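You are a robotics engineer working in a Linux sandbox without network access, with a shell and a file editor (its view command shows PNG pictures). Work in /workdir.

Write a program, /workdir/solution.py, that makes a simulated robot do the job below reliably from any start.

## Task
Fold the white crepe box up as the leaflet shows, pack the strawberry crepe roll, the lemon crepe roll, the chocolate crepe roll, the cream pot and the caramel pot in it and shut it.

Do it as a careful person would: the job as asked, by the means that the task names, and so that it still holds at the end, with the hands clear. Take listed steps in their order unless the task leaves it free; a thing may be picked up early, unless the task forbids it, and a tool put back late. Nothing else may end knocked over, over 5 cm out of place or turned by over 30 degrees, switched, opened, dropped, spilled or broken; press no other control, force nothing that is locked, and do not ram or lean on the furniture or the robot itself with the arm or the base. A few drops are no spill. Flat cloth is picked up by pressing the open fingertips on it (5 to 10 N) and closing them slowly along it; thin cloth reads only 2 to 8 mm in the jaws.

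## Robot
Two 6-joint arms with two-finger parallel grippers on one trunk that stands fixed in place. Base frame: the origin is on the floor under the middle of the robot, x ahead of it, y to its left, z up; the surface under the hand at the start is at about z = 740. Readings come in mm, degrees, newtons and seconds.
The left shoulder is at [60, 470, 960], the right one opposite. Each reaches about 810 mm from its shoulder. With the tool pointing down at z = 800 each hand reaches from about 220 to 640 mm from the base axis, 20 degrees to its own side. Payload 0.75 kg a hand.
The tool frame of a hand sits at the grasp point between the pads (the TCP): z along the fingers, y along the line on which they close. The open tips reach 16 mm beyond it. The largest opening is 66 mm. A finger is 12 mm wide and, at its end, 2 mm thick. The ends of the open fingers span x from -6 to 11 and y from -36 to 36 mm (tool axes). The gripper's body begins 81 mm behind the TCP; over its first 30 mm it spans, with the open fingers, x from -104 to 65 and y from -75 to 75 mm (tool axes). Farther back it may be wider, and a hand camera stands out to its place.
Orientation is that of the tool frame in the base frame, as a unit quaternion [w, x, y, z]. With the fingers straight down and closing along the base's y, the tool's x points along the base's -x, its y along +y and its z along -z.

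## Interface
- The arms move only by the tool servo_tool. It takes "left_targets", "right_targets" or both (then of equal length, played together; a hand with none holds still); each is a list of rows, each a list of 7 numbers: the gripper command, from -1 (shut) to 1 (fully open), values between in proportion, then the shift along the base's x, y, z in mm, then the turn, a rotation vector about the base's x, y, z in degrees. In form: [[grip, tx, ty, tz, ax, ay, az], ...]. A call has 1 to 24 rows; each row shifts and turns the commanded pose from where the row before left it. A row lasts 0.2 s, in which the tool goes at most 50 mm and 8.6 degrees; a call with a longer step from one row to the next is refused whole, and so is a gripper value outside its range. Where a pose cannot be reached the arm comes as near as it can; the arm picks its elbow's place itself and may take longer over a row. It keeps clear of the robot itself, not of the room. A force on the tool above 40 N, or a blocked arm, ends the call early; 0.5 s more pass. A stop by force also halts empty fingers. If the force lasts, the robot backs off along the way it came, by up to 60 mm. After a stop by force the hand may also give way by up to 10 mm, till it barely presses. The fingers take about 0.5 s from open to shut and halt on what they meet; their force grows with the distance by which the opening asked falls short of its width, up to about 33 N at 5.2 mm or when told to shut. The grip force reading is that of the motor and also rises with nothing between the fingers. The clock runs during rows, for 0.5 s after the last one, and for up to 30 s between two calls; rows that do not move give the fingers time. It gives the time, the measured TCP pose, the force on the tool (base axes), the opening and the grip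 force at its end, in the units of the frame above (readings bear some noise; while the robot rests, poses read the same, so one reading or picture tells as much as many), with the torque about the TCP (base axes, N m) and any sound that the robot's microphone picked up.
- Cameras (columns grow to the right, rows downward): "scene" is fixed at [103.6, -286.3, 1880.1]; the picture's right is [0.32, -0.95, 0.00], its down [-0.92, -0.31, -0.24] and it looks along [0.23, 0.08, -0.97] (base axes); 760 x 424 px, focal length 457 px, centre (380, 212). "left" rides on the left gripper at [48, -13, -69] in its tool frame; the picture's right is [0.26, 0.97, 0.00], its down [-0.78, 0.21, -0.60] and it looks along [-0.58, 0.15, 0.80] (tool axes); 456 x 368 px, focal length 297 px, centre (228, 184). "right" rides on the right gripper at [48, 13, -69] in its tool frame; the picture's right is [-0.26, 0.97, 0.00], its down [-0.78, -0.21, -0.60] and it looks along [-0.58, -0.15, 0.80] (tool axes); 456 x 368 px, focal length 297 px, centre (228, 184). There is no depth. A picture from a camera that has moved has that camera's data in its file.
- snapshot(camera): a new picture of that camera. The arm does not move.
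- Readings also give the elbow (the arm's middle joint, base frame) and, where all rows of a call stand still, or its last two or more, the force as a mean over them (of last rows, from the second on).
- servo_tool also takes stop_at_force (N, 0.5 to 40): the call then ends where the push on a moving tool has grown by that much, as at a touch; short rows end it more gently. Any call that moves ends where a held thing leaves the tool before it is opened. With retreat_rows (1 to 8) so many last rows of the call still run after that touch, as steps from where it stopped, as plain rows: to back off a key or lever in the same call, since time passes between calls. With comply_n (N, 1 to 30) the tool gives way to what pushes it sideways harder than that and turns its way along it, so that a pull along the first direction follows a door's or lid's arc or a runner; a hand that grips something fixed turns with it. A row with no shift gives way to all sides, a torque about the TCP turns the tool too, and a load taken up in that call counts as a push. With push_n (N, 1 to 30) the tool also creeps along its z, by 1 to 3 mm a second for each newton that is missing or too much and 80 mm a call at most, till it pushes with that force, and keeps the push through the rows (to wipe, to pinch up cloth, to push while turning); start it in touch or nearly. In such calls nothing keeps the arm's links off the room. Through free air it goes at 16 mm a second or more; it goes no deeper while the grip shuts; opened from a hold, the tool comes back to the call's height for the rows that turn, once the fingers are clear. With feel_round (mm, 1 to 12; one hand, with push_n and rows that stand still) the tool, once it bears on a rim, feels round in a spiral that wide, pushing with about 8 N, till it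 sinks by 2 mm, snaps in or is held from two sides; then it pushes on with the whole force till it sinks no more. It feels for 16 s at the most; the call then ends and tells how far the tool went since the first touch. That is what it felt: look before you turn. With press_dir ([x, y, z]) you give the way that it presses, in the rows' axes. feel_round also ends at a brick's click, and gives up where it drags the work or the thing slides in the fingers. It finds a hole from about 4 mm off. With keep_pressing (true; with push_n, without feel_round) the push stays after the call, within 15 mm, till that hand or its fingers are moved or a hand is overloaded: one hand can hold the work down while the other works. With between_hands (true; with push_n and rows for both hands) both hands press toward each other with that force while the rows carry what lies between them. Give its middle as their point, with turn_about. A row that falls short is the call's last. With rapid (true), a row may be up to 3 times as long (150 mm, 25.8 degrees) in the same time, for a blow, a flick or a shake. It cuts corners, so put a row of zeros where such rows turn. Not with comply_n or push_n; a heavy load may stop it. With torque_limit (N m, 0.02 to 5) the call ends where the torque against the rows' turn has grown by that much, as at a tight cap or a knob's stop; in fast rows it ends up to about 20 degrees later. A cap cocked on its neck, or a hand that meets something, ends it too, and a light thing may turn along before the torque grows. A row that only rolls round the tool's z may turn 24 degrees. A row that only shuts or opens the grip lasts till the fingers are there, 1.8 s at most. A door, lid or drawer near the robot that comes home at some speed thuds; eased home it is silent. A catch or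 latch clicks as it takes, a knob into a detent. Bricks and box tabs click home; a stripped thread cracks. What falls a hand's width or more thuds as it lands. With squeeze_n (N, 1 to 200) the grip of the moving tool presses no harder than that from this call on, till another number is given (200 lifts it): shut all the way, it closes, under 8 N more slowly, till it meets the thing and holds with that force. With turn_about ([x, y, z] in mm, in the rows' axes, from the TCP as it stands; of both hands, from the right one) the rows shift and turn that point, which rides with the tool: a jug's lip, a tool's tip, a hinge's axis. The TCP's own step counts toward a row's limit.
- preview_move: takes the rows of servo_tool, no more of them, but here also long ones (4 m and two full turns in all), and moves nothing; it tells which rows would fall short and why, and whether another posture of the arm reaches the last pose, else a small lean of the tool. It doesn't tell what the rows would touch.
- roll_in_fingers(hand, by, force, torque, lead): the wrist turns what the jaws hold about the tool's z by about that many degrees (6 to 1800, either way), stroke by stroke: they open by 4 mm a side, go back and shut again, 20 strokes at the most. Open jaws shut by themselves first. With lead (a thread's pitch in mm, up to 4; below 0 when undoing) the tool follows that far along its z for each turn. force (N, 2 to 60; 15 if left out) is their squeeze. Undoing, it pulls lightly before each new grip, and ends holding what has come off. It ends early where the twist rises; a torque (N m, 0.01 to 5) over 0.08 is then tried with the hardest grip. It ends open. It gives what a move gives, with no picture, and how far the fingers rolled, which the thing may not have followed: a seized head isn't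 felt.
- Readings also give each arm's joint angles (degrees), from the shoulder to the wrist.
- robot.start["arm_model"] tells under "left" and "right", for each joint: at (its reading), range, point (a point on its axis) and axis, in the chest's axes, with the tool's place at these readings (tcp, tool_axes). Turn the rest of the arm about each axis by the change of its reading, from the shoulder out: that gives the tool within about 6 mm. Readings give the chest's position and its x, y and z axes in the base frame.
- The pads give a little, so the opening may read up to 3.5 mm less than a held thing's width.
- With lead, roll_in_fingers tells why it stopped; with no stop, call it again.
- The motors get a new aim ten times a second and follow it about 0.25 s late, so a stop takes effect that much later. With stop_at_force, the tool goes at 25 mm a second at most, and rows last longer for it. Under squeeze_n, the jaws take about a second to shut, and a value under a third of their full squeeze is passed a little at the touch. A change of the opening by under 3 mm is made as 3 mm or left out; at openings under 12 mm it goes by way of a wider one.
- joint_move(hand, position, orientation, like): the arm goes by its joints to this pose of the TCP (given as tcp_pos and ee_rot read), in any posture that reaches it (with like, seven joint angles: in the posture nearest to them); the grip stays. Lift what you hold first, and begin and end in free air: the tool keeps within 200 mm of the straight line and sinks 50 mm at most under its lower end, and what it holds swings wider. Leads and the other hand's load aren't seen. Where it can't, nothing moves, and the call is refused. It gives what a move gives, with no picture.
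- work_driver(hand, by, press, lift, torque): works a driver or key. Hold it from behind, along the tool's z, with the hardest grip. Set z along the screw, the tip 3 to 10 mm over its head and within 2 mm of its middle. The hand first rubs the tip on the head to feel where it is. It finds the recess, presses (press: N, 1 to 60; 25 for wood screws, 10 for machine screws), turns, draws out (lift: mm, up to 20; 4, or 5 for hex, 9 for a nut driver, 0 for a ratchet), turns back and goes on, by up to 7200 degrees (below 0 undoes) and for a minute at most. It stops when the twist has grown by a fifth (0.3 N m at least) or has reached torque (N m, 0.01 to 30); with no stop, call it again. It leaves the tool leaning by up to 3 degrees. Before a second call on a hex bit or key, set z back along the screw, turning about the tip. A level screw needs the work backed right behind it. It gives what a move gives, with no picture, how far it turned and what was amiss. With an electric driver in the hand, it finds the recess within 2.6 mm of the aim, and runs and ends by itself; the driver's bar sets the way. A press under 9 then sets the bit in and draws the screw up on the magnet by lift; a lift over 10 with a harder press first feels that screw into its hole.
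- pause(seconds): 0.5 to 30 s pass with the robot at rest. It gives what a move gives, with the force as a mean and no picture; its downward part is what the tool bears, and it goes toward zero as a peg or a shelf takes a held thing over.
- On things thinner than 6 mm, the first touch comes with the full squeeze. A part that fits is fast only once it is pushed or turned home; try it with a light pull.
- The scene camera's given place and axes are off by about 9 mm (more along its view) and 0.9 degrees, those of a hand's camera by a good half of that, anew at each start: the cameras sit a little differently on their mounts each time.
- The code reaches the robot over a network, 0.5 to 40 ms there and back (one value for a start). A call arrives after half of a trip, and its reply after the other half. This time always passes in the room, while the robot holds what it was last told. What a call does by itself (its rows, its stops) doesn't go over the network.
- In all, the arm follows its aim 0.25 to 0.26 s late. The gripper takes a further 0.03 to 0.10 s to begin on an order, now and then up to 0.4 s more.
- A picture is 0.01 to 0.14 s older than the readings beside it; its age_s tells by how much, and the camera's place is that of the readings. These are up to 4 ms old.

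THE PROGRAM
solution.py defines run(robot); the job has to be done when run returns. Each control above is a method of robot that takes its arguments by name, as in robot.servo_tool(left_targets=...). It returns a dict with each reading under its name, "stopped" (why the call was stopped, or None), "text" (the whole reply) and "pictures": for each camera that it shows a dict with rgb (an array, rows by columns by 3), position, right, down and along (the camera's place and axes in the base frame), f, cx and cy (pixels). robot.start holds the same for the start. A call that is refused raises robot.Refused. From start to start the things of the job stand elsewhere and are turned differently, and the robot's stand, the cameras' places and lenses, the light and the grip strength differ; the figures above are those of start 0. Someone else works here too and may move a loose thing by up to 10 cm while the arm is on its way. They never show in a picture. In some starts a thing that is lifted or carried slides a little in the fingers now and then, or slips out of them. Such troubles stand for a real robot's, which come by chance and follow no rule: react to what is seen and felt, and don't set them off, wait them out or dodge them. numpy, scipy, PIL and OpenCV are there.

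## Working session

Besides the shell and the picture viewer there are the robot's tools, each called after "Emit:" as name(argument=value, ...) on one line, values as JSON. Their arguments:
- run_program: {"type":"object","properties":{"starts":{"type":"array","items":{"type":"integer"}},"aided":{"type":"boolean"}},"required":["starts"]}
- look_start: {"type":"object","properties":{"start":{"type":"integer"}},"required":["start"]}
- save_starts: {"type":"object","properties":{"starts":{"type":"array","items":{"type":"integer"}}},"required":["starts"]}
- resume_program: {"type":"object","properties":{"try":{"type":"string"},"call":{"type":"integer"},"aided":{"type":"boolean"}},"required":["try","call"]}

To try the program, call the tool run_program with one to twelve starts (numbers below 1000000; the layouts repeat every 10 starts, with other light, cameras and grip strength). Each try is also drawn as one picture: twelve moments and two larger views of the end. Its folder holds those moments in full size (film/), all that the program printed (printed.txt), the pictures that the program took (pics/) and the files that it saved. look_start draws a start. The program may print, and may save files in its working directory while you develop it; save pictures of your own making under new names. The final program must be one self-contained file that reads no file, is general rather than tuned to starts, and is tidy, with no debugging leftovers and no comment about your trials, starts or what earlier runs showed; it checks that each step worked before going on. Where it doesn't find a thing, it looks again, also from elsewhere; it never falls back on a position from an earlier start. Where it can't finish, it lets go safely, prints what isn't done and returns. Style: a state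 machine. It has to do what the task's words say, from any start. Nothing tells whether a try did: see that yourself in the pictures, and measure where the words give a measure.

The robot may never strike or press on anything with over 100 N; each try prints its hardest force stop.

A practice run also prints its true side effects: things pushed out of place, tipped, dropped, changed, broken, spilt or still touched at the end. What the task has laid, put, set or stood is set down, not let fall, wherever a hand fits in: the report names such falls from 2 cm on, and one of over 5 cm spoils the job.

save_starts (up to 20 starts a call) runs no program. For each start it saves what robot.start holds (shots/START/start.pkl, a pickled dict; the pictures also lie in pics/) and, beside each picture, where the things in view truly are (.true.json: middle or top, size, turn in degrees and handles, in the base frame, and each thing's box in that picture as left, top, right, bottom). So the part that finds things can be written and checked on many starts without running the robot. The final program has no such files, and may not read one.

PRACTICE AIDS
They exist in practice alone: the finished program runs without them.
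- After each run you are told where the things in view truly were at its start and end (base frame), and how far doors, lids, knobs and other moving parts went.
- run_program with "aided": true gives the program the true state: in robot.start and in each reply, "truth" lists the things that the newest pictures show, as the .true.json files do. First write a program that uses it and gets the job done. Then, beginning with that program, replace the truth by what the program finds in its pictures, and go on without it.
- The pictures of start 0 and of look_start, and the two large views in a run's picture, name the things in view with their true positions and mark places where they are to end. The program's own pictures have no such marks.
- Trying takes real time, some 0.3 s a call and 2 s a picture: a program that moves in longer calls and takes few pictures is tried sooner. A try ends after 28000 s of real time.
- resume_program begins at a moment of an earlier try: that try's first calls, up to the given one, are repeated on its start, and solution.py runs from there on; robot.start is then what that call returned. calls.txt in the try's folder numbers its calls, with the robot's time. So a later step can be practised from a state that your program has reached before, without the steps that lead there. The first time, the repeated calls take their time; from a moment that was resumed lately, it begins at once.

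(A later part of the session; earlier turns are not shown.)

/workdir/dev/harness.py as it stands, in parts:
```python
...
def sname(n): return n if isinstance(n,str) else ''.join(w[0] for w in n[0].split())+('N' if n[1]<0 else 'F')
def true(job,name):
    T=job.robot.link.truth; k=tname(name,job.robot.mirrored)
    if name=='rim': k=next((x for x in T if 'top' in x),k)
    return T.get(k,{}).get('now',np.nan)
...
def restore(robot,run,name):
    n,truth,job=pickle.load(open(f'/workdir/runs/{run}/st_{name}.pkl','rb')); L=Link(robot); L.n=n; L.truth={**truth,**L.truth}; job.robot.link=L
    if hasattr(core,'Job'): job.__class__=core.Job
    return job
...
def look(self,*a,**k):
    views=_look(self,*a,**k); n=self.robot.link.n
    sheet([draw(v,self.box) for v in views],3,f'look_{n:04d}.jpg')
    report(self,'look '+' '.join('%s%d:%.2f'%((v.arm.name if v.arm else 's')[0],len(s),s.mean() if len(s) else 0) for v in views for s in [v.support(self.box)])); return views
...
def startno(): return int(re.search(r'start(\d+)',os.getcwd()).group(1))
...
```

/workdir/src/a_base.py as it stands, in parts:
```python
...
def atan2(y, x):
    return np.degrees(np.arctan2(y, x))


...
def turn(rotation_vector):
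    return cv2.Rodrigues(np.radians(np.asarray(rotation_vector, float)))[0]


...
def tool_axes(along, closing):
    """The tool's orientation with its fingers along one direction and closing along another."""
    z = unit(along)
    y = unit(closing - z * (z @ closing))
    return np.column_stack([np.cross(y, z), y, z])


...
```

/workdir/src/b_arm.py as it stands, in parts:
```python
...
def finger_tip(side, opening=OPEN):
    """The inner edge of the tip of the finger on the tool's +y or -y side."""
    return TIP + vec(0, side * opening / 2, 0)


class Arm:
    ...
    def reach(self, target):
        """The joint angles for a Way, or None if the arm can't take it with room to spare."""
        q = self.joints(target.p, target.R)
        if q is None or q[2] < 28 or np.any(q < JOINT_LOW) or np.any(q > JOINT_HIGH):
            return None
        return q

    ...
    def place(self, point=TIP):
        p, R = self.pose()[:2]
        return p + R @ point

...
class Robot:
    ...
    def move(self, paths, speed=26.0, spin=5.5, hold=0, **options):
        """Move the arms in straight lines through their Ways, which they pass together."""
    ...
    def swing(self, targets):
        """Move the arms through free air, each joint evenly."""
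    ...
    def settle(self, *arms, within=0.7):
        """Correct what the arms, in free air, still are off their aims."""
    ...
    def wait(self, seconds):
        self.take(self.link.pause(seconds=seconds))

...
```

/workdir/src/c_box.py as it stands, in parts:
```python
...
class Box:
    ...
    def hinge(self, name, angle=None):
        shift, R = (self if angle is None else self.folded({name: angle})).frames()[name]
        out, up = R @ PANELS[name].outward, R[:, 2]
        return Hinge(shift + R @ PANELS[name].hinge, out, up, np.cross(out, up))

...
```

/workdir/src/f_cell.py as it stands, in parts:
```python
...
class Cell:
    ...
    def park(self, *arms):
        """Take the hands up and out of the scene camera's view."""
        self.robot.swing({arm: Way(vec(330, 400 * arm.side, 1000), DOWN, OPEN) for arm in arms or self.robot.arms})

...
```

```bash
cd /workdir; cat src/d_sight.py; cat dev/core.py dev/harness.py dev/exp_slip.py dev/exp_pinch.py solution.py tmp/log.sh tmp/last.sh
```

```text
# ------------------------------------------------------------------------------------- sight

def sample(image, places):
    """The image's values at an array of (column, row) places."""
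    flat = places.reshape(-1, places.shape[-2], 2).astype(np.float32)
    values = cv2.remap(image, flat[..., 0], flat[..., 1], cv2.INTER_LINEAR, borderMode=cv2.BORDER_REPLICATE)
    return values.reshape(places.shape[:-1] + image.shape[2:])


def hidden(solids, eye, points, margin=0.0):
    """Which points the solids hide from the eye."""
    covered = np.zeros(len(points), bool)
    for solid, origin, axes in solids:
        covered |= solid.hides((eye - origin) @ axes, (points - origin) @ axes, margin)
    return covered


class View:
    """One picture, with what is known of its camera's pose."""

    def __init__(self, robot, camera, scene_error):
        self.rgb, self.focal, self.centre, place, axes = robot.picture(camera)
        self.light = np.log(self.rgb.astype(np.float32).mean(2) + 25)
        self.size = vec(*self.light.shape[::-1])
        self.arm = next((arm for arm in robot.arms if arm.name == camera), None)
        self.blocks = [part for arm in robot.arms for part in arm.solids()]
        self.slack = np.zeros(6)        # what is left of the camera's error in this picture alone
        if self.arm:
            self.read = self.arm.read.copy()
            p, R = self.arm.chain(self.read)[:2]
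            self.given, self.error = (R.T @ (place - p), R.T @ axes), self.arm.mount
            self.fingers = [(FINGER, EY * s * self.arm.opening / 2, np.diag([1., s, 1])) for s in (1, -1)]
            self.blocks = [part for arm in robot.arms if arm is not self.arm for part in arm.solids()]
        else:
            self.given, self.error = (place, axes), scene_error
        self.update()

    def update(self):
        """Work out the camera's pose, and how each unknown moves it: as (values, points, axes, slides)."""
        place, axes = self.given[0] + self.error[:3], turn(self.error[3:]) @ self.given[1]
        self.motions, R = [], np.eye(3)
        slides = np.arange(6) < 3
        if self.arm:
            p, R, points, directions = self.arm.chain(self.read + self.arm.offset)
            place, axes = p + R @ place, R @ axes
            self.motions.append((self.arm.offset, points, directions, np.zeros(6, bool)))
            self.own = [(solid, p + R @ origin, R @ turned) for solid, origin, turned in self.fingers]
        self.eye, self.axes = place + self.slack[:3], turn(self.slack[3:]) @ axes
        self.motions += [(values, np.tile(self.eye, (6, 1)), np.vstack([frame.T, frame.T]), slides)
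                         for values, frame in ((self.error, R), (self.slack, np.eye(3)))]

    def project(self, points):
        local = (points - self.eye) @ self.axes
        return local[..., :2] / np.maximum(local[..., 2:], 5) * self.focal + self.centre

    def ground(self, pixels, height):
        """The points at a height that these pixels show."""
        rays = np.concatenate([(pixels - self.centre) / self.focal, np.ones_like(pixels[..., :1])], -1) @ self.axes.T
        return self.eye + rays * (height - self.eye[2]) / rays[..., 2:]

    def sees(self, points, border=4):
        """Which points lie in the picture and are not behind the robot."""
        pixels = self.project(points)
        seen = ((points - self.eye) @ self.axes[:, 2] > 25) & np.all(
            (pixels > border) & (pixels < self.size - 1 - border), 1)
        which = np.nonzero(seen)[0]
        covered = hidden(self.blocks, self.eye, points[which], 8)
        if self.arm:
            covered |= hidden(self.own, self.eye, points[which], 3)
        seen[which[covered]] = False
        return seen

    def outline(self, box, panels=None, border=4):
        """The box's edge points that this view should show: indices, points, pixels, outward normals."""
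        points, normals, tangents = box.edges(self.eye)
        which = np.arange(len(points)) if panels is None else np.nonzero(panels[EDGE_PANEL])[0]
        which = which[self.sees(points[which], border)]
        near = points[which] + (self.eye - points[which]) * 1e-3
        which = which[~hidden(box.solids(), self.eye, near)]
        pixels = self.project(points[which])
        along = self.project(points[which] + tangents[which]) - pixels
        across = along[:, ::-1] * vec(1, -1) / (np.linalg.norm(along, axis=1, keepdims=True) + 1e-9)
        across *= np.sign(np.sum((self.project(points[which] + normals[which]) - pixels) * across, 1))[:, None]
        return which, points[which], pixels, across

    def steps(self, pixels, across, offsets):
        """How much darker it gets outward, at these offsets from each pixel."""
        places = pixels[:, None] + across[:, None] * offsets[:, None]
        return sample(self.light, places - across[:, None]) - sample(self.light, places + across[:, None])

    def match(self, box, span):
        """Look for the box's edges within span pixels: indices, found pixels and normals."""
        which, _, pixels, across = self.outline(box)
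        if not len(which):
            return which, pixels, across
        offsets = np.arange(-span, span + .1, .25)
        steps = self.steps(pixels, across, offsets)
        best = (np.minimum(steps, .25 + .2 * steps) * (1 - .4 * (offsets / span) ** 2)).argmax(1)
        good = (steps[np.arange(len(best)), best] > .07) & (best > 0) & (best < len(offsets) - 1)
        return which[good], (pixels + across * offsets[best, None])[good], across[good]

    def support(self, box, panels=None, span=1.0):
        """For each edge point in view, how well the picture bears it out (0 to 1)."""
        _, _, pixels, across = self.outline(box, panels)
        if not len(pixels):
            return np.zeros(0)
        return np.clip(self.steps(pixels, across, np.linspace(-span, span, 5)).max(1) / .15, 0, 1)


def box_motions(box):
    """How the box's pose and its creases move its points, as in View.motions."""
    frames = box.frames()
    hinges = [(shift + R @ PANELS[name].hinge, R @ np.cross(PANELS[name].outward, EZ))
              for name, (shift, R) in ((name, frames[name]) for name in NAMES)]
    return [(box.pose, np.tile(box.pose[:3], (6, 1)), np.vstack([np.eye(3)] * 2), np.arange(6) < 3),
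            (box.angles, *map(np.array, zip(*hinges)), np.zeros(len(NAMES), bool))]


def fit(views, box, unknowns, spans=(8, 5, 3, 2.5)):
    """Adjust the unknowns, each (array, expected values, spreads), till the box's edges fit the views.

    Gives the spread that is left in each unknown."""
    ends = np.cumsum([len(values) for values, _, _ in unknowns])
    columns = {id(values): slice(end - len(values), end) for (values, _, _), end in zip(unknowns, ends)}
    expected = np.concatenate([np.broadcast_to(mean, len(values)) for values, mean, _ in unknowns])
    firmness = np.concatenate([np.broadcast_to(spread, len(values)) for values, _, spread in unknowns]) ** -2.0
    for span in spans:
        matches = [view.match(box, span if view.arm else max(2, span / 2)) for view in views]
        for _ in range(3):
            normal = np.diag(firmness)
            slope = firmness * (np.concatenate([values for values, _, _ in unknowns]) - expected)
            own_motions = box_motions(box)
            for view, (which, found, across) in zip(views, matches):
                points = box.edges(view.eye)[0][which]
                local = (points - view.eye) @ view.axes
                misses = np.sum((view.project(points) - found) * across, 1)
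                pull = np.column_stack([across, -np.sum(across * local[:, :2], 1) / local[:, 2]])
                pull = pull * view.focal / local[:, 2:] @ view.axes.T
                rates = np.zeros((len(which), ends[-1]))
                for sign, motions in ((-1, view.motions), (1, own_motions)):
                    for values, origins, axes, slides in motions:
                        if id(values) in columns:
                            spin = np.cross(points, pull) @ axes.T - pull @ np.cross(axes, origins).T
                            rate = np.where(slides, pull @ axes.T, np.radians(spin))
                            if values is box.angles:
                                rate *= CARRIES[:, EDGE_PANEL[which]].T
                            rates[:, columns[id(values)]] = sign * rate
                weights = .5 / (1 + (misses / max(.7, span / 4)) ** 2)
                normal += rates.T @ (rates * weights[:, None])
                slope += rates.T @ (misses * weights)
            step = np.linalg.solve(normal, slope)
            for values, _, _ in unknowns:
                values -= step[columns[id(values)]]
            for view in views:
                view.update()
    spreads = np.sqrt(np.diag(np.linalg.inv(normal)))
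    return [spreads[columns[id(values)]] for values, _, _ in unknowns]


def gradients(image, blur):
    smooth = cv2.GaussianBlur(image, (0, 0), blur)
    return np.dstack([cv2.Sobel(smooth, cv2.CV_32F, 1, 0), cv2.Sobel(smooth, cv2.CV_32F, 0, 1)]) / 8


def search(view, box, yaws, xs, ys):
    """The best of these yaws and places for the box as it is folded, and how well it fits (0 to 1)."""
    slopes = gradients(view.light, 1.3)
    best = (-1.0, None)
    places = np.array([(x, y, 0) for x in xs for y in ys]) - box.pose[:3] * vec(1, 1, 0)
    for yaw in yaws:
        trial = box.folded({})
        trial.pose[5] = yaw
        points, normals, _ = trial.edges(view.eye)
        keep = np.nonzero(~hidden(trial.solids(), view.eye, points + (view.eye - points) * 1e-3))[0][::4]
        points, normals = points[keep], normals[keep]
        across = view.project(points + normals) - view.project(points)
        across /= np.linalg.norm(across, axis=1, keepdims=True) + 1e-9
        pixels = view.project(points + places[:, None])
        inside = np.all((pixels > 1) & (pixels < view.size - 2), -1)
        scores = np.mean(np.clip(-np.sum(sample(slopes, pixels) * across, -1) / .06, -.3, 1) * inside, 1)
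        if scores.max() > best[0]:
            trial.pose[:3] += places[scores.argmax()]
            best = (scores.max(), trial)
    return best[1], best[0]


def align(view, box):
    """Turn a hand's view, by its slack, till the box's edges roughly fit."""
    slopes = gradients(view.light, 2.5)
    shifts = np.array([(a, b) for a in range(-45, 46, 3) for b in range(-45, 46, 3)], float)
    start, best = view.axes.copy(), (-np.inf, view.slack[3:].copy())
    for roll in np.arange(-6, 6.1, 1.5):
        view.slack[3:] = start[:, 2] * roll
        view.update()
        _, _, pixels, across = view.outline(box, border=-30)
        if len(pixels) < 10:
            continue
        places = pixels + shifts[:, None]
        inside = np.all((places > 1) & (places < view.size - 2), -1)
        scores = np.sum(np.clip(-np.sum(sample(slopes, places) * across, -1), -.02, .06) * inside, 1)
        scores *= 1 - .1 * np.sum(shifts ** 2, 1) / 45 ** 2
        if scores.max() > best[0]:
            du, dv = np.degrees(shifts[scores.argmax()] / view.focal) * .85
            best = (scores.max(), start @ vec(dv, -du, roll))
    view.slack[3:] = best[1]
    view.update()
import sys; sys.path.insert(0,'/workdir/dev')
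import load as _l; _l.load(globals())
import pickle,time
np.set_printoptions(precision=1,suppress=True,linewidth=200)
def draw(view,box,scale=1):
    im=cv2.resize(view.rgb[:,:,::-1],None,fx=scale,fy=scale,interpolation=cv2.INTER_CUBIC if scale>1 else cv2.INTER_AREA)
    for u in view.outline(box)[2]: cv2.circle(im,tuple(np.round((u+.5)*scale*4-2).astype(int)),3,(0,0,255),-1,cv2.LINE_AA,2)
    return im
def sheet(ims,cols,path='/workdir/tmp/m1.png'):
    h=max(i.shape[0] for i in ims);w=max(i.shape[1] for i in ims); M=np.zeros(((len(ims)+cols-1)//cols*h,cols*w,3),np.uint8)
    for k,i in enumerate(ims): r,c=divmod(k,cols); M[r*h:r*h+i.shape[0],c*w:c*w+i.shape[1]]=i
    cv2.imwrite(path,M)
class Fake:
    def __init__(s,start): s.start=start; s.pictures=start['pictures']
    def snapshot(s,camera): return {'pictures':s.pictures}
from core import *
import core,os,traceback,re
SHORT={'box':'base','front wall':'front','back wall':'back','lid':'lid','lid flap':'flap','inner wall':'inner'}
class Link:
    def __init__(s,robot): s.r=robot; s.n=0; s.start=robot.start; s.truth={}; s.note(robot.start)
    def note(s,rep):
        for t in rep.get('truth',[]): s.truth[t['name'].replace('white crepe box ','').replace('white crepe ','')]=t
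        s.last=rep
        extra=[l for l in rep.get('text','').split('\n') if l and not l.startswith(('t:','left_','right_','chest','left joints','right joints','truth','picture','Picture'))]
        return extra
    def __getattr__(s,name):
        f=getattr(s.r,name)
        def g(**kw):
            rep=f(**kw); s.n+=1; extra=s.note(rep)
            if extra and name!='snapshot': print('!!',s.n,[e[:160] for e in extra])
            return rep
        return g
def tname(name,mirrored=False):
    if isinstance(name,str): return {'front':'front wall','rim':'wall top','inner':'inner wall','back':'back wall','flap':'lid flap'}.get(name,name)
    return ('right ' if (name[1]==NEAR)!=mirrored else 'left ')+{'wing':'lid wing'}.get(name[0],name[0])
def sname(n): return n if isinstance(n,str) else ''.join(w[0] for w in n[0].split())+('N' if n[1]<0 else 'F')
def true(job,name):
    T=job.robot.link.truth; k=tname(name,job.robot.mirrored)
    if name=='rim': k=next((x for x in T if 'top' in x),k)
    return T.get(k,{}).get('now',np.nan)
def report(job,tag=''):
    L=job.robot.link; b=job.box; T=L.truth.get('box',{})
    s=' '.join(f'{sname(n)}={b[n]:.0f}/{true(job,n):.0f}' for n in NAMES[1:] if abs(b[n])>1 or abs(true(job,n))>1)
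    print(f'[{L.n} t{job.robot.time:.0f}]',tag,'box',b.pose[[0,1,5]],T.get('centre'),T.get('yaw'),T.get('tilt') or '',s)
def show(job,arm,tag='',point=TIP,*names):
    a=arm.aimed(); print(f'[{job.robot.link.n}]',tag,arm.name[0],'at',arm.place(point),'err',arm.place(point)-a.p-a.R@point,'rot',turn_vector(arm.pose().R@a.R.T),'F',arm.force,'op',arm.opening,*[f'{sname(n)}={true(job,n)}' for n in names])
def save(job,name):
    L=job.robot.link; job.robot.link=None; pickle.dump((L.n,L.truth,job),open(f'st_{name}.pkl','wb')); job.robot.link=L; print('SAVED',name,'call',L.n)
def restore(robot,run,name):
    n,truth,job=pickle.load(open(f'/workdir/runs/{run}/st_{name}.pkl','rb')); L=Link(robot); L.n=n; L.truth={**truth,**L.truth}; job.robot.link=L
    if hasattr(core,'Job'): job.__class__=core.Job
    return job
_look=Cell.look
def look(self,*a,**k):
    views=_look(self,*a,**k); n=self.robot.link.n
    sheet([draw(v,self.box) for v in views],3,f'look_{n:04d}.jpg')
    report(self,'look '+' '.join('%s%d:%.2f'%((v.arm.name if v.arm else 's')[0],len(s),s.mean() if len(s) else 0) for v in views for s in [v.support(self.box)])); return views
Cell.look=look
def startno(): return int(re.search(r'start(\d+)',os.getcwd()).group(1))
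def experiment(f):
    def run(robot):
        out=sys.stdout; sys.stdout=open('log.txt','w',buffering=1)
        try: f(robot)
        except Exception:
            print(traceback.format_exc()[-900:]); print('ABORTED',file=out)
        sys.stdout=out
    return run
def _note(self,arm,name,tag): show(self,arm,tag,TIP,*(name if isinstance(name,list) else [name]))
Folder.note=_note
Job=core.Job=getattr(core,'Job',Folder)
from harness import *
def trial(j,arm,name,along,L,S,tilt,inset,press=19,inward=0,ratio=1):
    r=j.robot; gap=L+inset
    def at(lean, opening=gap, height=-1.0, grip=None, push=None):
        flat = j.box.hinge(name, 0)
        foot = flat.origin + flat.axis * along - flat.out * inset + flat.up * (CARD / 2 + height)
        axes = turn(flat.axis * (lean - tilt)) @ tool_axes(-flat.up, flat.out * flip)
        return way(foot, axes, finger_tip(-flip, opening), grip, push)
    ok=[]
    for flip in (1,-1):
        q=[arm.reach(at(0)),arm.reach(at(40))]
        if all(x is not None for x in q): ok.append((abs(q[0][5]),flip))
    flip=min(ok)[1]; W=min(66,gap+8)
    r.swing({arm:at(0,W,70,W)}); j.box[name]=0; j.look(arm,shift=5)
    r.move({arm: at(0, W, 9)}, speed=15); r.settle(arm); push=-press*EZ
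    r.move({arm: at(0, W, push=push)}, speed=3); push=push-inward*j.box.hinge(name,0).out
    r.move({arm: at(0, grip=0, push=push)}, hold=4, squeeze_n=S); held=arm.opening
    print(sname(name),flip,(S,tilt,inset,inward),'F',arm.force,'op-gap %.1f'%(held-gap),'tips z',arm.place(finger_tip(-flip,held))[2].round(1),arm.place(finger_tip(flip,held))[2].round(1))
    try:
      for lean in (4,8,12,15,18,21,24,28,32,36,40):
        r.move({arm:at(lean,held,push=push)},squeeze_n=S); th=true(j,name)
        print('  %d:%.1f(%.1f,%.0f,%.1f)'%(lean,th,740+L*sin(th)-arm.place(finger_tip(flip,arm.opening))[2],r.link.last['left_grasp_force' if (arm is j.left)!=r.mirrored else 'right_grasp_force'],arm.opening-gap),end='')
        if th<lean-8: break
    except Trouble: pass
    print(); r.move({arm:at(lean,arm.opening,2,66)},hold=2,squeeze_n=200); r.move({arm:at(0,66,80,66)}); j.box[name]=true(j,name)
from harness import *
def pinch(j,arm,name,along,L,flip,by,squeeze=16,press=16,tilt=0.,chunks=1,d=9,inward=0,step=5,pics=False,first=True):
    r=j.robot; box=j.box; a0=box[name]; to=a0+by
    def geom(angle):
        h0=box.hinge(name,0); h=box.hinge(name,angle)
        foot=h0.origin+h0.axis*along-h0.out*d+h0.up*CARD/2
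        return h0,foot,atan2(L*sin(angle),d+L*cos(angle))
    def at(angle,height=0,opening=OPEN,grip=None,push=None,back=0):
        h0,foot,rho=geom(angle); rho0=geom(a0)[2]
        R=turn(h0.axis*(rho-rho0-3.0+tilt))@tool_axes(-h0.up,h0.out*flip)
        return way(foot+h0.up*height+h0.out*back,R,finger_tip(-flip,opening),grip,push)
    if first: r.swing({arm:at(a0,75+L*sin(a0),grip=OPEN)}); r.settle(arm); j.look(arm,shift=3)
    h0=geom(0)[0]
    r.move({arm:at(a0,8)},speed=15); r.settle(arm)
    r.move({arm:at(a0,-1.5,push=-press*EZ)},speed=3); show(j,arm,'landed',finger_tip(-flip),name)
    w=d+L*cos(a0); P=-press*EZ-h0.out*inward
    r.move({arm:at(a0,-1.5,w,0,P)},hold=int(2+(66-w)/8),squeeze_n=squeeze); show(j,arm,'squeezed',finger_tip(-flip,arm.opening),name); w=arm.opening
    if pics: j.view(arm)
    edges=np.linspace(a0,to,chunks+1)
    for a,b in zip(edges,edges[1:]):
        r.move({arm:[at(x,-1.5,w,0,P) for x in np.linspace(a,b,int((b-a)/step)+2)[1:]]},squeeze_n=squeeze,spin=7); show(j,arm,'%.0f'%b,finger_tip(-flip,arm.opening),name)
        if pics: j.view(arm)
        if arm.opening<w-10: break
    r.move({arm:at(b,5,OPEN,OPEN)},hold=2,squeeze_n=200); r.move({arm:at(a0,80)}); j.look(arm,j.right,unsure={name:(a0,min(50,a0+30))},shift=8); box[name]=true(j,name)
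import sys; sys.path.insert(0,'/workdir/dev')
from exp_slip import *
@experiment
def run(robot):
    j=restore(robot,f'040_start{startno()}','placed'); r=j.robot; L,R=r.arms
    trial(j,L,('side',FAR),-70,52.9,14,2.6,4)
    trial(j,L,('side',NEAR),70,52.9,9,3.2,6); j.park(L)
    trial(j,R,('wing',FAR),20,43.4,11,3.6,4)
    trial(j,R,('wing',NEAR),-20,43.4,20,3.6,4)
    trial(j,R,'flap',0,44.4,9,3.6,10,inward=5)
#!/bin/bash
N=$(ls -d /workdir/runs/* | xargs -n1 basename | cut -d_ -f1 | sort -n | tail -1)
for R in /workdir/runs/${N}_*; do echo $R; cat $R/log.txt; done
#!/bin/bash
# usage: last.sh run cols scale [from]
R=$(ls -d /workdir/runs/$1* | head -1)
python3 /workdir/tmp/mont.py $2 /workdir/tmp/m1.png $3 $(ls $R/pics/*.png | grep -v 000_ | grep -E "${4:-.}")
```

View /workdir/start0/pics/000_scene.png

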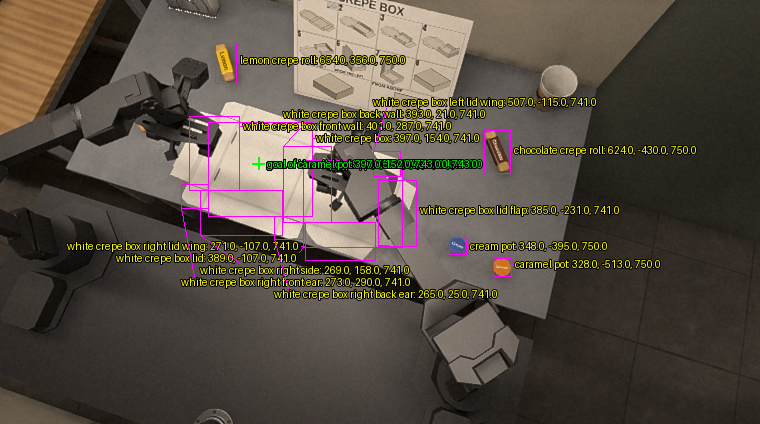

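```bash
cd /workdir; cat > dev/exp_slip.py <<'EOF'
from harness import *
def trial(j,arm,name,along,L,S,drop,inset,press=22,S0=5):
    r=j.robot; gap=L+inset; tilt=atan2(drop,gap)
    def at(lean, opening=gap, height=-1.0, grip=None, push=None):
        flat = j.box.hinge(name, 0)
        foot = flat.origin + flat.axis * along - flat.out * inset + flat.up * (CARD / 2 + height)
        axes = turn(flat.axis * (lean - tilt)) @ tool_axes(-flat.up, flat.out * flip)
        return way(foot, axes, finger_tip(-flip, opening), grip, push)
    ok=[]
    for flip in (1,-1):
        q=[arm.reach(at(0)),arm.reach(at(40))]
        if all(x is not None for x in q): ok.append((abs(q[0][5]),flip))
    flip=min(ok)[1]; W=min(66,gap+8)
    r.swing({arm:at(0,W,70,W)}); j.box[name]=0; j.look(arm,shift=5)
    r.move({arm: at(0, W, 9)}, speed=15); r.settle(arm); push=-press*EZ
    r.move({arm: at(0, W, push=push)}, speed=3)
    def st(tag): print('   ',tag,'F',arm.force,'op-gap %.1f'%(arm.opening-gap),'tips z',arm.place(finger_tip(-flip,arm.opening))[2].round(1),arm.place(finger_tip(flip,arm.opening))[2].round(1),'th',true(j,name))
    print(sname(name),flip,(S,drop,inset,press,S0)); st('landed')
    r.move({arm: at(0, grip=gap-7, push=push)}, hold=5, squeeze_n=S0); st('light')
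    r.move({arm: at(2.5, gap-1, push=push)}, squeeze_n=S0)
    r.move({arm: at(2.5, gap-2, grip=0,push=push)}, hold=2, squeeze_n=S); held=arm.opening; st('firm')
    try:
      for lean in (8,14,18,22,26,30,35,40,45,50):
        r.move({arm:at(lean,held,push=push)},squeeze_n=S,spin=3); th=true(j,name)
        print('  %d:%.1f(%.1f,%.1f)'%(lean,th,740+L*sin(th)-arm.place(finger_tip(flip,arm.opening))[2],arm.opening-gap),end='')
        if th<lean-8: break
    except Trouble: pass
    print(); r.move({arm:at(lean,arm.opening,2,66)},hold=2,squeeze_n=200); r.move({arm:at(0,66,80,66)}); j.box[name]=true(j,name); print('   SET',j.box[name])
EOF
cat > solution.py <<'EOF'
import sys; sys.path.insert(0,'/workdir/dev')
from exp_slip import *
@experiment
def run(robot):
    j=restore(robot,f'040_start{startno()}','placed'); r=j.robot; L,R=r.arms
    trial(j,L,('side',FAR),-70,52.9,12,3.8,6); j.park(L)
    trial(j,R,('wing',FAR),20,43.4,12,3.8,6)
    trial(j,R,('wing',NEAR),-20,43.4,16,4.2,6)
    trial(j,R,'flap',0,44.4,10,4.2,8)
EOF
```

```text
(no output)
```

Emit:
resume_program(try="040_start0", call=39, aided=true)

```text
start 0: the program ran to its end; ended at 104 s after 30 calls; force stops 0; side effects: none; picture: runs/043_start0/film.png
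truly, at the start (base frame, mm): white crepe box middle [397.0, 154.0, 741.0], turned 178.0 degrees; strawberry crepe roll middle [451.0, 466.0, 750.0], turned -32.0 degrees; white crepe box inside top [397.0, 152.0, 743.0], turned 178.0 degrees; lemon crepe roll middle [654.0, 356.0, 750.0], turned -144.0 degrees; chocolate crepe roll middle [624.0, -430.0, 750.0], turned -144.0 degrees; cream pot middle [348.0, -395.0, 750.0], turned -99.0 degrees; caramel pot middle [328.0, -513.0, 750.0], turned -80.0 degrees; white crepe box right lid wing middle [271.0, -107.0, 741.0], turned to 0.0 degrees (shut 90.0, open 0.0); white crepe box lid middle [389.0, -107.0, 741.0], turned to 0.0 degrees (shut 90.0, open 0.0); white crepe box lid flap middle [385.0, -231.0, 741.0], turned to 0.0 degrees (shut 90.0, open 0.0); white crepe box right side middle [269.0, 158.0, 741.0], turned to 0.0 degrees (shut 90.0, open 0.0); white crepe box right front ear middle [273.0, 290.0, 741.0], turned to -0.0 degrees (shut 90.0, open 0.0); white crepe box front wall middle [401.0, 287.0, 741.0], turned to -0.0 degrees (shut 90.0, open 0.0); white crepe box right back ear middle [265.0, 25.0, 741.0], turned to 0.0 degrees (shut 90.0, open 0.0); white crepe box back wall middle [393.0, 21.0, 741.0], turned to -0.0 degrees (shut 90.0, open 0.0); white crepe box left lid wing middle [507.0, -115.0, 741.0], turned to 0.0 degrees (shut 90.0, open 0.0)
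truly, at the end (base frame, mm): white crepe box middle [372.0, 100.0, 742.0], turned -179.0 degrees; strawberry crepe roll middle [451.0, 466.0, 750.0], turned -32.0 degrees; white crepe box inside top [372.0, 98.0, 743.0], turned -179.0 degrees; lemon crepe roll middle [654.0, 356.0, 750.0], turned -144.0 degrees; chocolate crepe roll middle [624.0, -430.0, 750.0], turned -144.0 degrees; cream pot middle [348.0, -395.0, 750.0], turned -99.0 degrees; caramel pot middle [328.0, -513.0, 750.0], turned -80.0 degrees; white crepe box right lid wing middle [259.0, -167.0, 742.0], turned to 0.2 degrees (shut 90.0, open 0.0); white crepe box lid middle [377.0, -161.0, 741.0], turned to 0.0 degrees (shut 90.0, open 0.0); white crepe box right back ear middle [247.0, -35.0, 742.0], turned to 0.0 degrees (shut 90.0, open 0.0); white crepe box lid flap middle [379.0, -285.0, 742.0], turned to 0.2 degrees (shut 90.0, open 0.0); white crepe box back wall middle [375.0, -33.0, 742.0], turned to -0.0 degrees (shut 90.0, open 0.0); white crepe box left lid wing middle [495.0, -163.0, 742.0], turned to 0.2 degrees (shut 90.0, open 0.0); white crepe box inner wall middle [368.0, 292.0, 742.0], turned to -0.0 degrees (shut 90.0, open 0.0); white crepe box right side middle [244.0, 98.0, 742.0], turned to 0.1 degrees (shut 90.0, open 0.0); white crepe box left back ear middle [503.0, -30.0, 742.0], turned to 0.1 degrees (shut 90.0, open 0.0)
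truly, parts that move: white crepe box right lid wing turns from 90 (shut) to 0 (open) degrees: 0 at the start, 0 to 0.2 on the way, 0.2 at the end; white crepe box lid turns from 90 (shut) to 0 (open) degrees: 0 at the start, 0 to 0 on the way, 0 at the end; white crepe box lid flap turns from 90 (shut) to 0 (open) degrees: 0 at the start, 0 to 0.2 on the way, 0.2 at the end; white crepe box right side turns from 90 (shut) to 0 (open) degrees: 0 at the start, 0 to 0.1 on the way, 0.1 at the end; white crepe box right front ear turns from 90 (shut) to 0 (open) degrees: -0 at the start, -0 to 0.1 on the way, 0 at the end; white crepe box front wall turns from 90 (shut) to 0 (open) degrees: -0 at the start, -0 to 0.1 on the way, 0.1 at the end; white crepe box right back ear turns from 90 (shut) to 0 (open) degrees: 0 at the start, 0 to 0 on the way, 0 at the end; white crepe box back wall turns from 90 (shut) to 0 (open) degrees: -0 at the start, -0 to -0 on the way, -0 at the end
ABORTED
```

```bash
cd /workdir; tmp/log.sh
```

```text
/workdir/runs/043_start0
[41 t56] look l109:1.00 box [396.7 110.8   0.1] [399.0, 106.0, 742.0] 180.0  
sF 1 (12, 3.8, 6, 22, 5)
    landed F [-9.2  5.6 30.3] op-gap 5.1 tips z 743.7 739.9 th 0.1
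    light F [15.7 -8.  15.5] op-gap -2.5 tips z 742.8 740.2 th 0.1
    firm F [ 6.9 -3.2 19.2] op-gap -7.7 tips z 742.6 742.0 th 0.3
  8:0.6(-4.6,-22.9)  14:0.0(-5.5,-40.5)
   SET 0.1
[54 t80] look r121:1.00 box [372.3 101.5   4.2] [378.0, 98.0, 741.0] -177.0  
wF -1 (12, 3.8, 6, 22, 5)
    landed F [-2.9 -2.8 25.9] op-gap 7.0 tips z 741.8 737.8 th 0.2
    light F [15.9  9.  10.7] op-gap 2.2 tips z 741.0 738.0 th 0.2
    firm F [ 2.3  0.3 13.4] op-gap -4.6 tips z 740.8 739.2 th 0.4
  8:6.1(1.1,-5.0)  14:12.0(0.9,-5.0)  18:0.1(-7.3,-21.4)
   SET 0.2
[68 t102] look r90:0.99 box [366.  100.2   1.2] [372.0, 100.0, 742.0] -179.0  
!! 69 ["right hand out of reach, approached as far as the arm can: row 5 (row 5: the arm would meet the robot's body; short by 8.0 mm and 0.0 degrees)"]
Traceback (most recent call last):
  File "/workdir/dev/harness.py", line 48, in run
    try: f(robot)
         ~^^^^^^^
  File "solution.py", line 8, in run
    trial(j,R,('wing',NEAR),-20,43.4,16,4.2,6)
    ~~~~~^^^^^^^^^^^^^^^^^^^^^^^^^^^^^^^^^^^^^
  File "/workdir/dev/exp_slip.py", line 15, in trial
    r.move({arm: at(0, W, 9)}, speed=15); r.settle(arm); push=-press*EZ
    ~~~~~~^^^^^^^^^^^^^^^^^^^^^^^^^^^^^^
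  File "/workdir/src/b_arm.py", line 212, in move
    self.play({arm: path + path[-1:] * hold for arm, path in steps.items()}, **options)
    ~~~~~~~~~^^^^^^^^^^^^^^^^^^^^^^^^^^^^^^^^^^^^^^^^^^^^^^^^^^^^^^^^^^^^^^^^^^^^^^^^^^
  File "/workdir/src/b_arm.py", line 191, in play
    raise Trouble(f"the move was stopped: {reply['stopped'] or 'out of reach'}")
core.Trouble: the move was stopped: out of reach
```

```bash
cd /workdir; cat > dev/exp_slip.py <<'EOF'
from harness import *
def trial(j,arm,name,along,L,S,drop,inset,leans,wait=0,press=18,look=True):
    r=j.robot; gap=L+inset; tilt=atan2(drop,gap)
    def at(lean, opening=gap, height=-1.0, grip=None, push=None):
        flat = j.box.hinge(name, 0)
        foot = flat.origin + flat.axis * along - flat.out * inset + flat.up * (CARD / 2 + height)
        axes = turn(flat.axis * (lean - tilt)) @ tool_axes(-flat.up, flat.out * flip)
        return way(foot, axes, finger_tip(-flip, opening), grip, push)
    ok=[]
    for flip in (1,-1):
        q=[arm.reach(at(0)),arm.reach(at(40))]
        if all(x is not None for x in q): ok.append((abs(q[0][5]),flip))
    flip=min(ok)[1]; W=min(66,gap+5)
    r.swing({arm:at(0,W,70,W)}); j.look(arm,shift=5)
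    r.move({arm: at(0, W, 9)}, speed=15); r.settle(arm); push=-press*EZ
    r.move({arm: at(0, W, push=push)}, speed=3)
    def st(tag): print('   ',tag,'F',arm.force,'op-gap %.1f'%(arm.opening-gap),'tips z',arm.place(finger_tip(-flip,arm.opening))[2].round(1),arm.place(finger_tip(flip,arm.opening))[2].round(1),'th',true(j,name))
    print(sname(name),flip,(S,drop,inset,press)); st('landed')
    r.move({arm: at(0, grip=0, push=push)}, hold=10, squeeze_n=S); held=arm.opening; st('firm')
    try:
      for lean in leans:
        r.move({arm:at(lean,held,push=push)},squeeze_n=S,spin=3); th=true(j,name)
        print('  %d:%.1f(%.1f,%.1f,H%.0f)'%(lean,th,740+L*sin(th)-arm.place(finger_tip(flip,arm.opening))[2],arm.opening-gap,arm.force@j.box.hinge(name,0).out),end='')
        if th<lean-8: break
      else:
        for _ in range(wait):
            r.wait(20); r.move({arm:at(lean,held,push=push)},squeeze_n=S); th=true(j,name)
            print('  w:%.1f(%.1f,%.1f)'%(th,740+L*sin(th)-arm.place(finger_tip(flip,arm.opening))[2],arm.opening-gap),end='')
    except Trouble: pass
    print(); r.move({arm:at(lean,arm.opening,3)},hold=1); r.move({arm:at(lean,66,5,66)},hold=1,squeeze_n=200); r.move({arm:at(0,66,80,66)}); j.box[name]=true(j,name); print('   SET',j.box[name])
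EOF
cat > solution.py <<'EOF'
import sys; sys.path.insert(0,'/workdir/dev')
from exp_slip import *
@experiment
def run(robot):
    j=restore(robot,f'040_start{startno()}','placed'); r=j.robot; L,R=r.arms
    trial(j,L,('side',FAR),-70,52.9,8,3.4,6,(6,12),3)
    trial(j,L,('side',FAR),-70,52.9,9,3.4,6,(8,14,18,22,26,30,35,40,45,50)); j.park(L)
    trial(j,R,('wing',FAR),20,43.4,8,3.4,6,(6,12),3)
    trial(j,R,('wing',FAR),20,43.4,9,3.4,6,(8,14,18,22,26,30,35,40,45,50))
    trial(j,R,'flap',0,44.4,9,3.4,6,(8,14,18,22,26,30,35,40,45,50))
EOF
```

```text
(no output)
```

Emit:
resume_program(try="040_start0", call=39, aided=true)

```text
start 0: the program ran to its end; ended at 266 s after 79 calls; force stops 0; side effects: none; picture: runs/044_start0/film.png
truly, at the start (base frame, mm): white crepe box middle [397.0, 154.0, 741.0], turned 178.0 degrees; strawberry crepe roll middle [451.0, 466.0, 750.0], turned -32.0 degrees; white crepe box inside top [397.0, 152.0, 743.0], turned 178.0 degrees; lemon crepe roll middle [654.0, 356.0, 750.0], turned -144.0 degrees; chocolate crepe roll middle [624.0, -430.0, 750.0], turned -144.0 degrees; cream pot middle [348.0, -395.0, 750.0], turned -99.0 degrees; caramel pot middle [328.0, -513.0, 750.0], turned -80.0 degrees; white crepe box right lid wing middle [271.0, -107.0, 741.0], turned to 0.0 degrees (shut 90.0, open 0.0); white crepe box lid middle [389.0, -107.0, 741.0], turned to 0.0 degrees (shut 90.0, open 0.0); white crepe box lid flap middle [385.0, -231.0, 741.0], turned to 0.0 degrees (shut 90.0, open 0.0); white crepe box right side middle [269.0, 158.0, 741.0], turned to 0.0 degrees (shut 90.0, open 0.0); white crepe box right front ear middle [273.0, 290.0, 741.0], turned to -0.0 degrees (shut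 90.0, open 0.0); white crepe box front wall middle [401.0, 287.0, 741.0], turned to -0.0 degrees (shut 90.0, open 0.0); white crepe box right back ear middle [265.0, 25.0, 741.0], turned to 0.0 degrees (shut 90.0, open 0.0); white crepe box back wall middle [393.0, 21.0, 741.0], turned to -0.0 degrees (shut 90.0, open 0.0); white crepe box left lid wing middle [507.0, -115.0, 741.0], turned to 0.0 degrees (shut 90.0, open 0.0)
truly, at the end (base frame, mm): white crepe box middle [376.0, 95.0, 741.0], turned -179.0 degrees; strawberry crepe roll middle [451.0, 466.0, 750.0], turned -32.0 degrees; white crepe box inside top [376.0, 93.0, 743.0], turned -179.0 degrees; lemon crepe roll middle [654.0, 356.0, 750.0], turned -144.0 degrees; chocolate crepe roll middle [624.0, -430.0, 750.0], turned -144.0 degrees; cream pot middle [348.0, -395.0, 750.0], turned -99.0 degrees; caramel pot middle [328.0, -513.0, 750.0], turned -80.0 degrees; white crepe box lid flap middle [381.0, -290.0, 742.0], turned to 0.0 degrees (shut 90.0, open 0.0); white crepe box lid middle [379.0, -167.0, 741.0], turned to -0.0 degrees (shut 90.0, open 0.0); white crepe box left lid wing middle [498.0, -169.0, 742.0], turned to 0.1 degrees (shut 90.0, open 0.0); white crepe box right lid wing middle [261.0, -172.0, 742.0], turned to 0.1 degrees (shut 90.0, open 0.0); white crepe box back wall middle [378.0, -39.0, 741.0], turned to 0.0 degrees (shut 90.0, open 0.0); white crepe box inner wall middle [374.0, 287.0, 742.0], turned to -0.0 degrees (shut 90.0, open 0.0); white crepe box left back ear middle [506.0, -37.0, 745.0], turned to 0.0 degrees (shut 90.0, open 0.0); white crepe box wall top middle [374.0, 258.0, 742.0], turned to -0.0 degrees (shut 90.0, open 0.0); white crepe box right back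 ear middle [250.0, -40.0, 742.0], turned to 0.0 degrees (shut 90.0, open 0.0)
truly, parts that move: white crepe box right lid wing turns from 90 (shut) to 0 (open) degrees: 0 at the start, 0 to 0.1 on the way, 0.1 at the end; white crepe box lid turns from 90 (shut) to 0 (open) degrees: 0 at the start, 0 to 0 on the way, -0 at the end; white crepe box lid flap turns from 90 (shut) to 0 (open) degrees: 0 at the start, 0 to 0.1 on the way, 0 at the end; white crepe box right side turns from 90 (shut) to 0 (open) degrees: 0 at the start, 0 to 0.1 on the way, 0.1 at the end; white crepe box right front ear turns from 90 (shut) to 0 (open) degrees: -0 at the start, -0 to 0.1 on the way, 0 at the end; white crepe box front wall turns from 90 (shut) to 0 (open) degrees: -0 at the start, -0 to 0.2 on the way, 0 at the end; white crepe box right back ear turns from 90 (shut) to 0 (open) degrees: 0 at the start, 0 to 0 on the way, 0 at the end; white crepe box back wall turns from 90 (shut) to 0 (open) degrees: -0 at the start, -0 to -0 on the way, 0 at the end
```

```bash
cd /workdir; tmp/log.sh
```

```text
/workdir/runs/044_start0
[41 t56] look l109:1.00 box [396.  110.6  -0.4] [399.0, 106.0, 742.0] 180.0  
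sF 1 (8, 3.4, 6, 18)
    landed F [-19.   10.8  27.9] op-gap 5.1 tips z 744.1 740.1 th 0.1
    firm F [-0.4  1.3 14.4] op-gap -6.9 tips z 742.9 740.4 th 0.0
  6:5.7(-0.6,-7.3,H12)  12:11.2(-0.4,-7.7,H10)  w:11.3(-0.6,-7.7)  w:11.2(-0.6,-7.7)  w:11.1(-0.6,-7.7)
   SET 0.1
[59 t133] look l105:1.00 box [384.1 111.3   1.8] [387.0, 105.0, 741.0] -179.0  
sF 1 (9, 3.4, 6, 18)
    landed F [-5.6  2.3 25.4] op-gap 5.9 tips z 743.8 740.0 th 0.1
    firm F [10.3 -5.6 10.3] op-gap -5.7 tips z 743.0 740.4 th 0.1
  8:7.6(-0.2,-6.5,H12)  14:13.6(-0.5,-6.9,H9)  18:17.3(-0.4,-6.9,H10)  22:21.6(-0.5,-6.9,H8)  26:25.6(-0.7,-7.3,H6)  30:29.3(-0.9,-7.7,H8)  35:7.8(-14.6,-23.7,H2)
   SET 7.8
[77 t158] look r117:1.00 box [377.1 109.1   3.1] [381.0, 105.0, 741.0] -178.0  sF=6/8
wF -1 (8, 3.4, 6, 18)
    landed F [-10.9  -7.6  23.3] op-gap 4.2 tips z 742.1 738.0 th 0.2
    firm F [13.   7.4  9.8] op-gap -6.6 tips z 740.8 738.3 th 0.1
  6:5.6(1.7,-7.4,H11)  12:11.3(1.4,-7.4,H10)  w:11.4(1.4,-7.8)  w:11.3(1.5,-7.8)  w:11.2(1.5,-7.8)
   SET 0.1
[95 t236] look r95:0.99 box [373.1 108.    1.3] [377.0, 104.0, 742.0] -179.0  sF=5/8
wF -1 (9, 3.4, 6, 18)
    landed F [-10.8  -8.1  20.4] op-gap 4.2 tips z 741.6 737.9 th 0.1
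    firm F [8.  4.9 8.1] op-gap -6.2 tips z 740.9 738.2 th 0.1
  8:7.3(1.6,-6.2,H10)  14:13.2(1.6,-6.6,H9)  18:0.1(-7.7,-20.2,H2)
   SET 0.1
[108 t254] look r46:1.00 box [378.4 107.2  -0. ] [376.0, 103.0, 742.0] -179.0  sF=5/8
flap -1 (9, 3.4, 6, 18)
    landed F [-0.6 -0.2 29.9] op-gap 5.2 tips z 742.1 738.7 th 0.1
    firm F [-10.5 -10.   25.6] op-gap -2.8 tips z 741.2 738.6 th 0.0
  8:0.1(-3.7,-18.8,H5)  14:0.0(-4.0,-37.2,H1)
   SET 0.0
```

```bash
cd /workdir; cat > solution.py <<'EOF'
import sys; sys.path.insert(0,'/workdir/dev')
from exp_slip import *
@experiment
def run(robot):
    j=restore(robot,f'040_start{startno()}','placed'); r=j.robot; L,R=r.arms
    ls=(8,13,17,21,25,30,35,40,45,50)
    trial(j,L,('side',FAR),-70,52.9,14,3.2,7,ls,press=27); j.park(L)
    trial(j,R,('wing',FAR),20,43.4,14,3.2,9,ls,press=27)
    trial(j,R,'flap',0,44.4,12,3.0,9,ls,press=24)
    trial(j,R,('wing',NEAR),-20,43.4,18,3.2,9,ls,press=27)
EOF
sed -i 's/r.move({arm:at(lean,arm.opening,3)},hold=1); /r.move({arm:at(lean,arm.opening,4)},hold=1); /' dev/exp_slip.py
```

```text
(no output)
```

Emit:
resume_program(try="040_start0", call=39, aided=true)

```text
start 0: the program ran to its end; ended at 125 s after 52 calls; force stops 0; side effects: none; picture: runs/045_start0/film.png
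truly, at the start (base frame, mm): white crepe box middle [397.0, 154.0, 741.0], turned 178.0 degrees; strawberry crepe roll middle [451.0, 466.0, 750.0], turned -32.0 degrees; white crepe box inside top [397.0, 152.0, 743.0], turned 178.0 degrees; lemon crepe roll middle [654.0, 356.0, 750.0], turned -144.0 degrees; chocolate crepe roll middle [624.0, -430.0, 750.0], turned -144.0 degrees; cream pot middle [348.0, -395.0, 750.0], turned -99.0 degrees; caramel pot middle [328.0, -513.0, 750.0], turned -80.0 degrees; white crepe box right lid wing middle [271.0, -107.0, 741.0], turned to 0.0 degrees (shut 90.0, open 0.0); white crepe box lid middle [389.0, -107.0, 741.0], turned to 0.0 degrees (shut 90.0, open 0.0); white crepe box lid flap middle [385.0, -231.0, 741.0], turned to 0.0 degrees (shut 90.0, open 0.0); white crepe box right side middle [269.0, 158.0, 741.0], turned to 0.0 degrees (shut 90.0, open 0.0); white crepe box right front ear middle [273.0, 290.0, 741.0], turned to -0.0 degrees (shut 90.0, open 0.0); white crepe box front wall middle [401.0, 287.0, 741.0], turned to -0.0 degrees (shut 90.0, open 0.0); white crepe box right back ear middle [265.0, 25.0, 741.0], turned to 0.0 degrees (shut 90.0, open 0.0); white crepe box back wall middle [393.0, 21.0, 741.0], turned to -0.0 degrees (shut 90.0, open 0.0); white crepe box left lid wing middle [507.0, -115.0, 741.0], turned to 0.0 degrees (shut 90.0, open 0.0)
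truly, at the end (base frame, mm): white crepe box middle [396.0, 110.0, 742.0], turned 180.0 degrees; strawberry crepe roll middle [451.0, 466.0, 750.0], turned -32.0 degrees; white crepe box inside top [395.0, 108.0, 743.0], turned 180.0 degrees; lemon crepe roll middle [654.0, 356.0, 750.0], turned -144.0 degrees; chocolate crepe roll middle [624.0, -430.0, 750.0], turned -144.0 degrees; cream pot middle [348.0, -395.0, 750.0], turned -99.0 degrees; caramel pot middle [328.0, -513.0, 750.0], turned -80.0 degrees; white crepe box lid flap middle [392.0, -273.0, 749.0], turned to 20.8 degrees (shut 90.0, open 0.0); white crepe box lid middle [393.0, -151.0, 741.0], turned to 0.0 degrees (shut 90.0, open 0.0); white crepe box right lid wing middle [275.0, -154.0, 742.0], turned to 0.2 degrees (shut 90.0, open 0.0); white crepe box left lid wing middle [511.0, -156.0, 746.0], turned to 11.6 degrees (shut 90.0, open 0.0); white crepe box back wall middle [394.0, -23.0, 742.0], turned to -0.0 degrees (shut 90.0, open 0.0); white crepe box right back ear middle [266.0, -21.0, 742.0], turned to 0.0 degrees (shut 90.0, open 0.0); white crepe box left back ear middle [522.0, -24.0, 746.0], turned to 0.0 degrees (shut 90.0, open 0.0); white crepe box inner wall middle [397.0, 303.0, 742.0], turned to -0.0 degrees (shut 90.0, open 0.0); white crepe box wall top middle [397.0, 273.0, 742.0], turned to -0.0 degrees (shut 90.0, open 0.0)
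truly, parts that move: white crepe box right lid wing turns from 90 (shut) to 0 (open) degrees: 0 at the start, 0 to 0.2 on the way, 0.2 at the end; white crepe box lid turns from 90 (shut) to 0 (open) degrees: 0 at the start, 0 to 0.1 on the way, 0 at the end; white crepe box lid flap turns from 90 (shut) to 0 (open) degrees: 0 at the start, 0 to 50.3 on the way, 20.8 at the end; white crepe box right side turns from 90 (shut) to 0 (open) degrees: 0 at the start, 0 to 0.1 on the way, 0.1 at the end; white crepe box right front ear turns from 90 (shut) to 0 (open) degrees: -0 at the start, -0 to 0.1 on the way, 0.1 at the end; white crepe box front wall turns from 90 (shut) to 0 (open) degrees: -0 at the start, -0 to 0.2 on the way, 0 at the end; white crepe box right back ear turns from 90 (shut) to 0 (open) degrees: 0 at the start, 0 to 0 on the way, 0 at the end; white crepe box back wall turns from 90 (shut) to 0 (open) degrees: -0 at the start, -0.1 to -0 on the way, -0 at the end
ABORTED
```

```bash
cd /workdir; tmp/log.sh
```

```text
/workdir/runs/045_start0
[41 t56] look l109:0.99 box [395.2 112.7  -0.1] [399.0, 106.0, 742.0] 180.0  
sF 1 (14, 3.2, 7, 27)
    landed F [-12.1   7.7  32.5] op-gap 4.5 tips z 743.4 739.8 th 0.1
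    firm F [ 7.3 -2.7 23.6] op-gap -3.9 tips z 742.7 740.2 th 0.1
  8:8.7(-0.1,-4.3,H14)  13:14.1(-0.3,-4.3,H12)  17:18.1(-0.1,-4.7,H12)  21:22.5(-0.3,-4.7,H10)  25:26.6(-0.3,-5.1,H10)  30:8.7(-14.0,-19.9,H3)
   SET 8.7
[57 t80] look r116:1.00 box [391.3 108.5   0.8] [395.0, 105.0, 741.0] -180.0  sF=7/9
wF -1 (14, 3.2, 9, 27)
    landed F [ 2.6  1.8 35.5] op-gap 3.6 tips z 740.7 737.6 th 0.1
    firm F [13.5  7.8 19.5] op-gap -3.6 tips z 740.5 738.2 th 0.5
  8:9.1(2.0,-3.6,H8)  13:14.4(1.8,-4.0,H13)  17:18.6(1.5,-4.0,H12)  21:23.2(1.4,-4.4,H12)  25:27.0(1.3,-4.8,H9)  30:29.2(0.5,-10.4,H9)  35:33.6(0.3,-10.4,H11)  40:11.6(3.7,-46.8,H-0)
   SET 11.6
[75 t105] look r44:1.00 box [392.3 109.7  -1. ] [394.0, 105.0, 741.0] 179.0  sF=7/9 wF=13/12
flap -1 (12, 3.0, 9, 24)
    landed F [-2.9 -1.8 34.4] op-gap 5.0 tips z 741.6 738.6 th 0.3
    firm F [-11.   -9.4  32.7] op-gap -2.2 tips z 741.0 738.6 th 0.3
  8:9.2(1.3,-6.2,H7)  13:14.4(1.3,-6.2,H9)  17:18.9(1.3,-6.6,H9)  21:23.2(1.2,-7.0,H11)  25:27.4(1.2,-7.0,H10)  30:33.0(1.2,-7.4,H11)  35:36.8(1.1,-9.8,H4)  40:40.5(1.1,-11.0,H10)  45:45.5(1.2,-11.4,H10)  50:50.3(1.2,-11.4,H11)
!! 91 ['stopped in row 2 (right hand): the held thing left the tool; the commanded pose is now the measured one']
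  trial(j,R,'flap',0,44.4,12,3.0,9,ls,press=24)
    ~~~~~^^^^^^^^^^^^^^^^^^^^^^^^^^^^^^^^^^^^^^^^
  File "/workdir/dev/exp_slip.py", line 30, in trial
    print(); r.move({arm:at(lean,arm.opening,4)},hold=1); r.move({arm:at(lean,66,5,66)},hold=1,squeeze_n=200); r.move({arm:at(0,66,80,66)}); j.box[name]=true(j,name); print('   SET',j.box[name])
             ~~~~~~^^^^^^^^^^^^^^^^^^^^^^^^^^^^^^^^^^^^^
  File "/workdir/src/b_arm.py", line 212, in move
    self.play({arm: path + path[-1:] * hold for arm, path in steps.items()}, **options)
    ~~~~~~~~~^^^^^^^^^^^^^^^^^^^^^^^^^^^^^^^^^^^^^^^^^^^^^^^^^^^^^^^^^^^^^^^^^^^^^^^^^^
  File "/workdir/src/b_arm.py", line 191, in play
    raise Trouble(f"the move was stopped: {reply['stopped'] or 'out of reach'}")
core.Trouble: the move was stopped: stopped in row 2 (right hand): the held thing left the tool; the commanded pose is now the measured one
```

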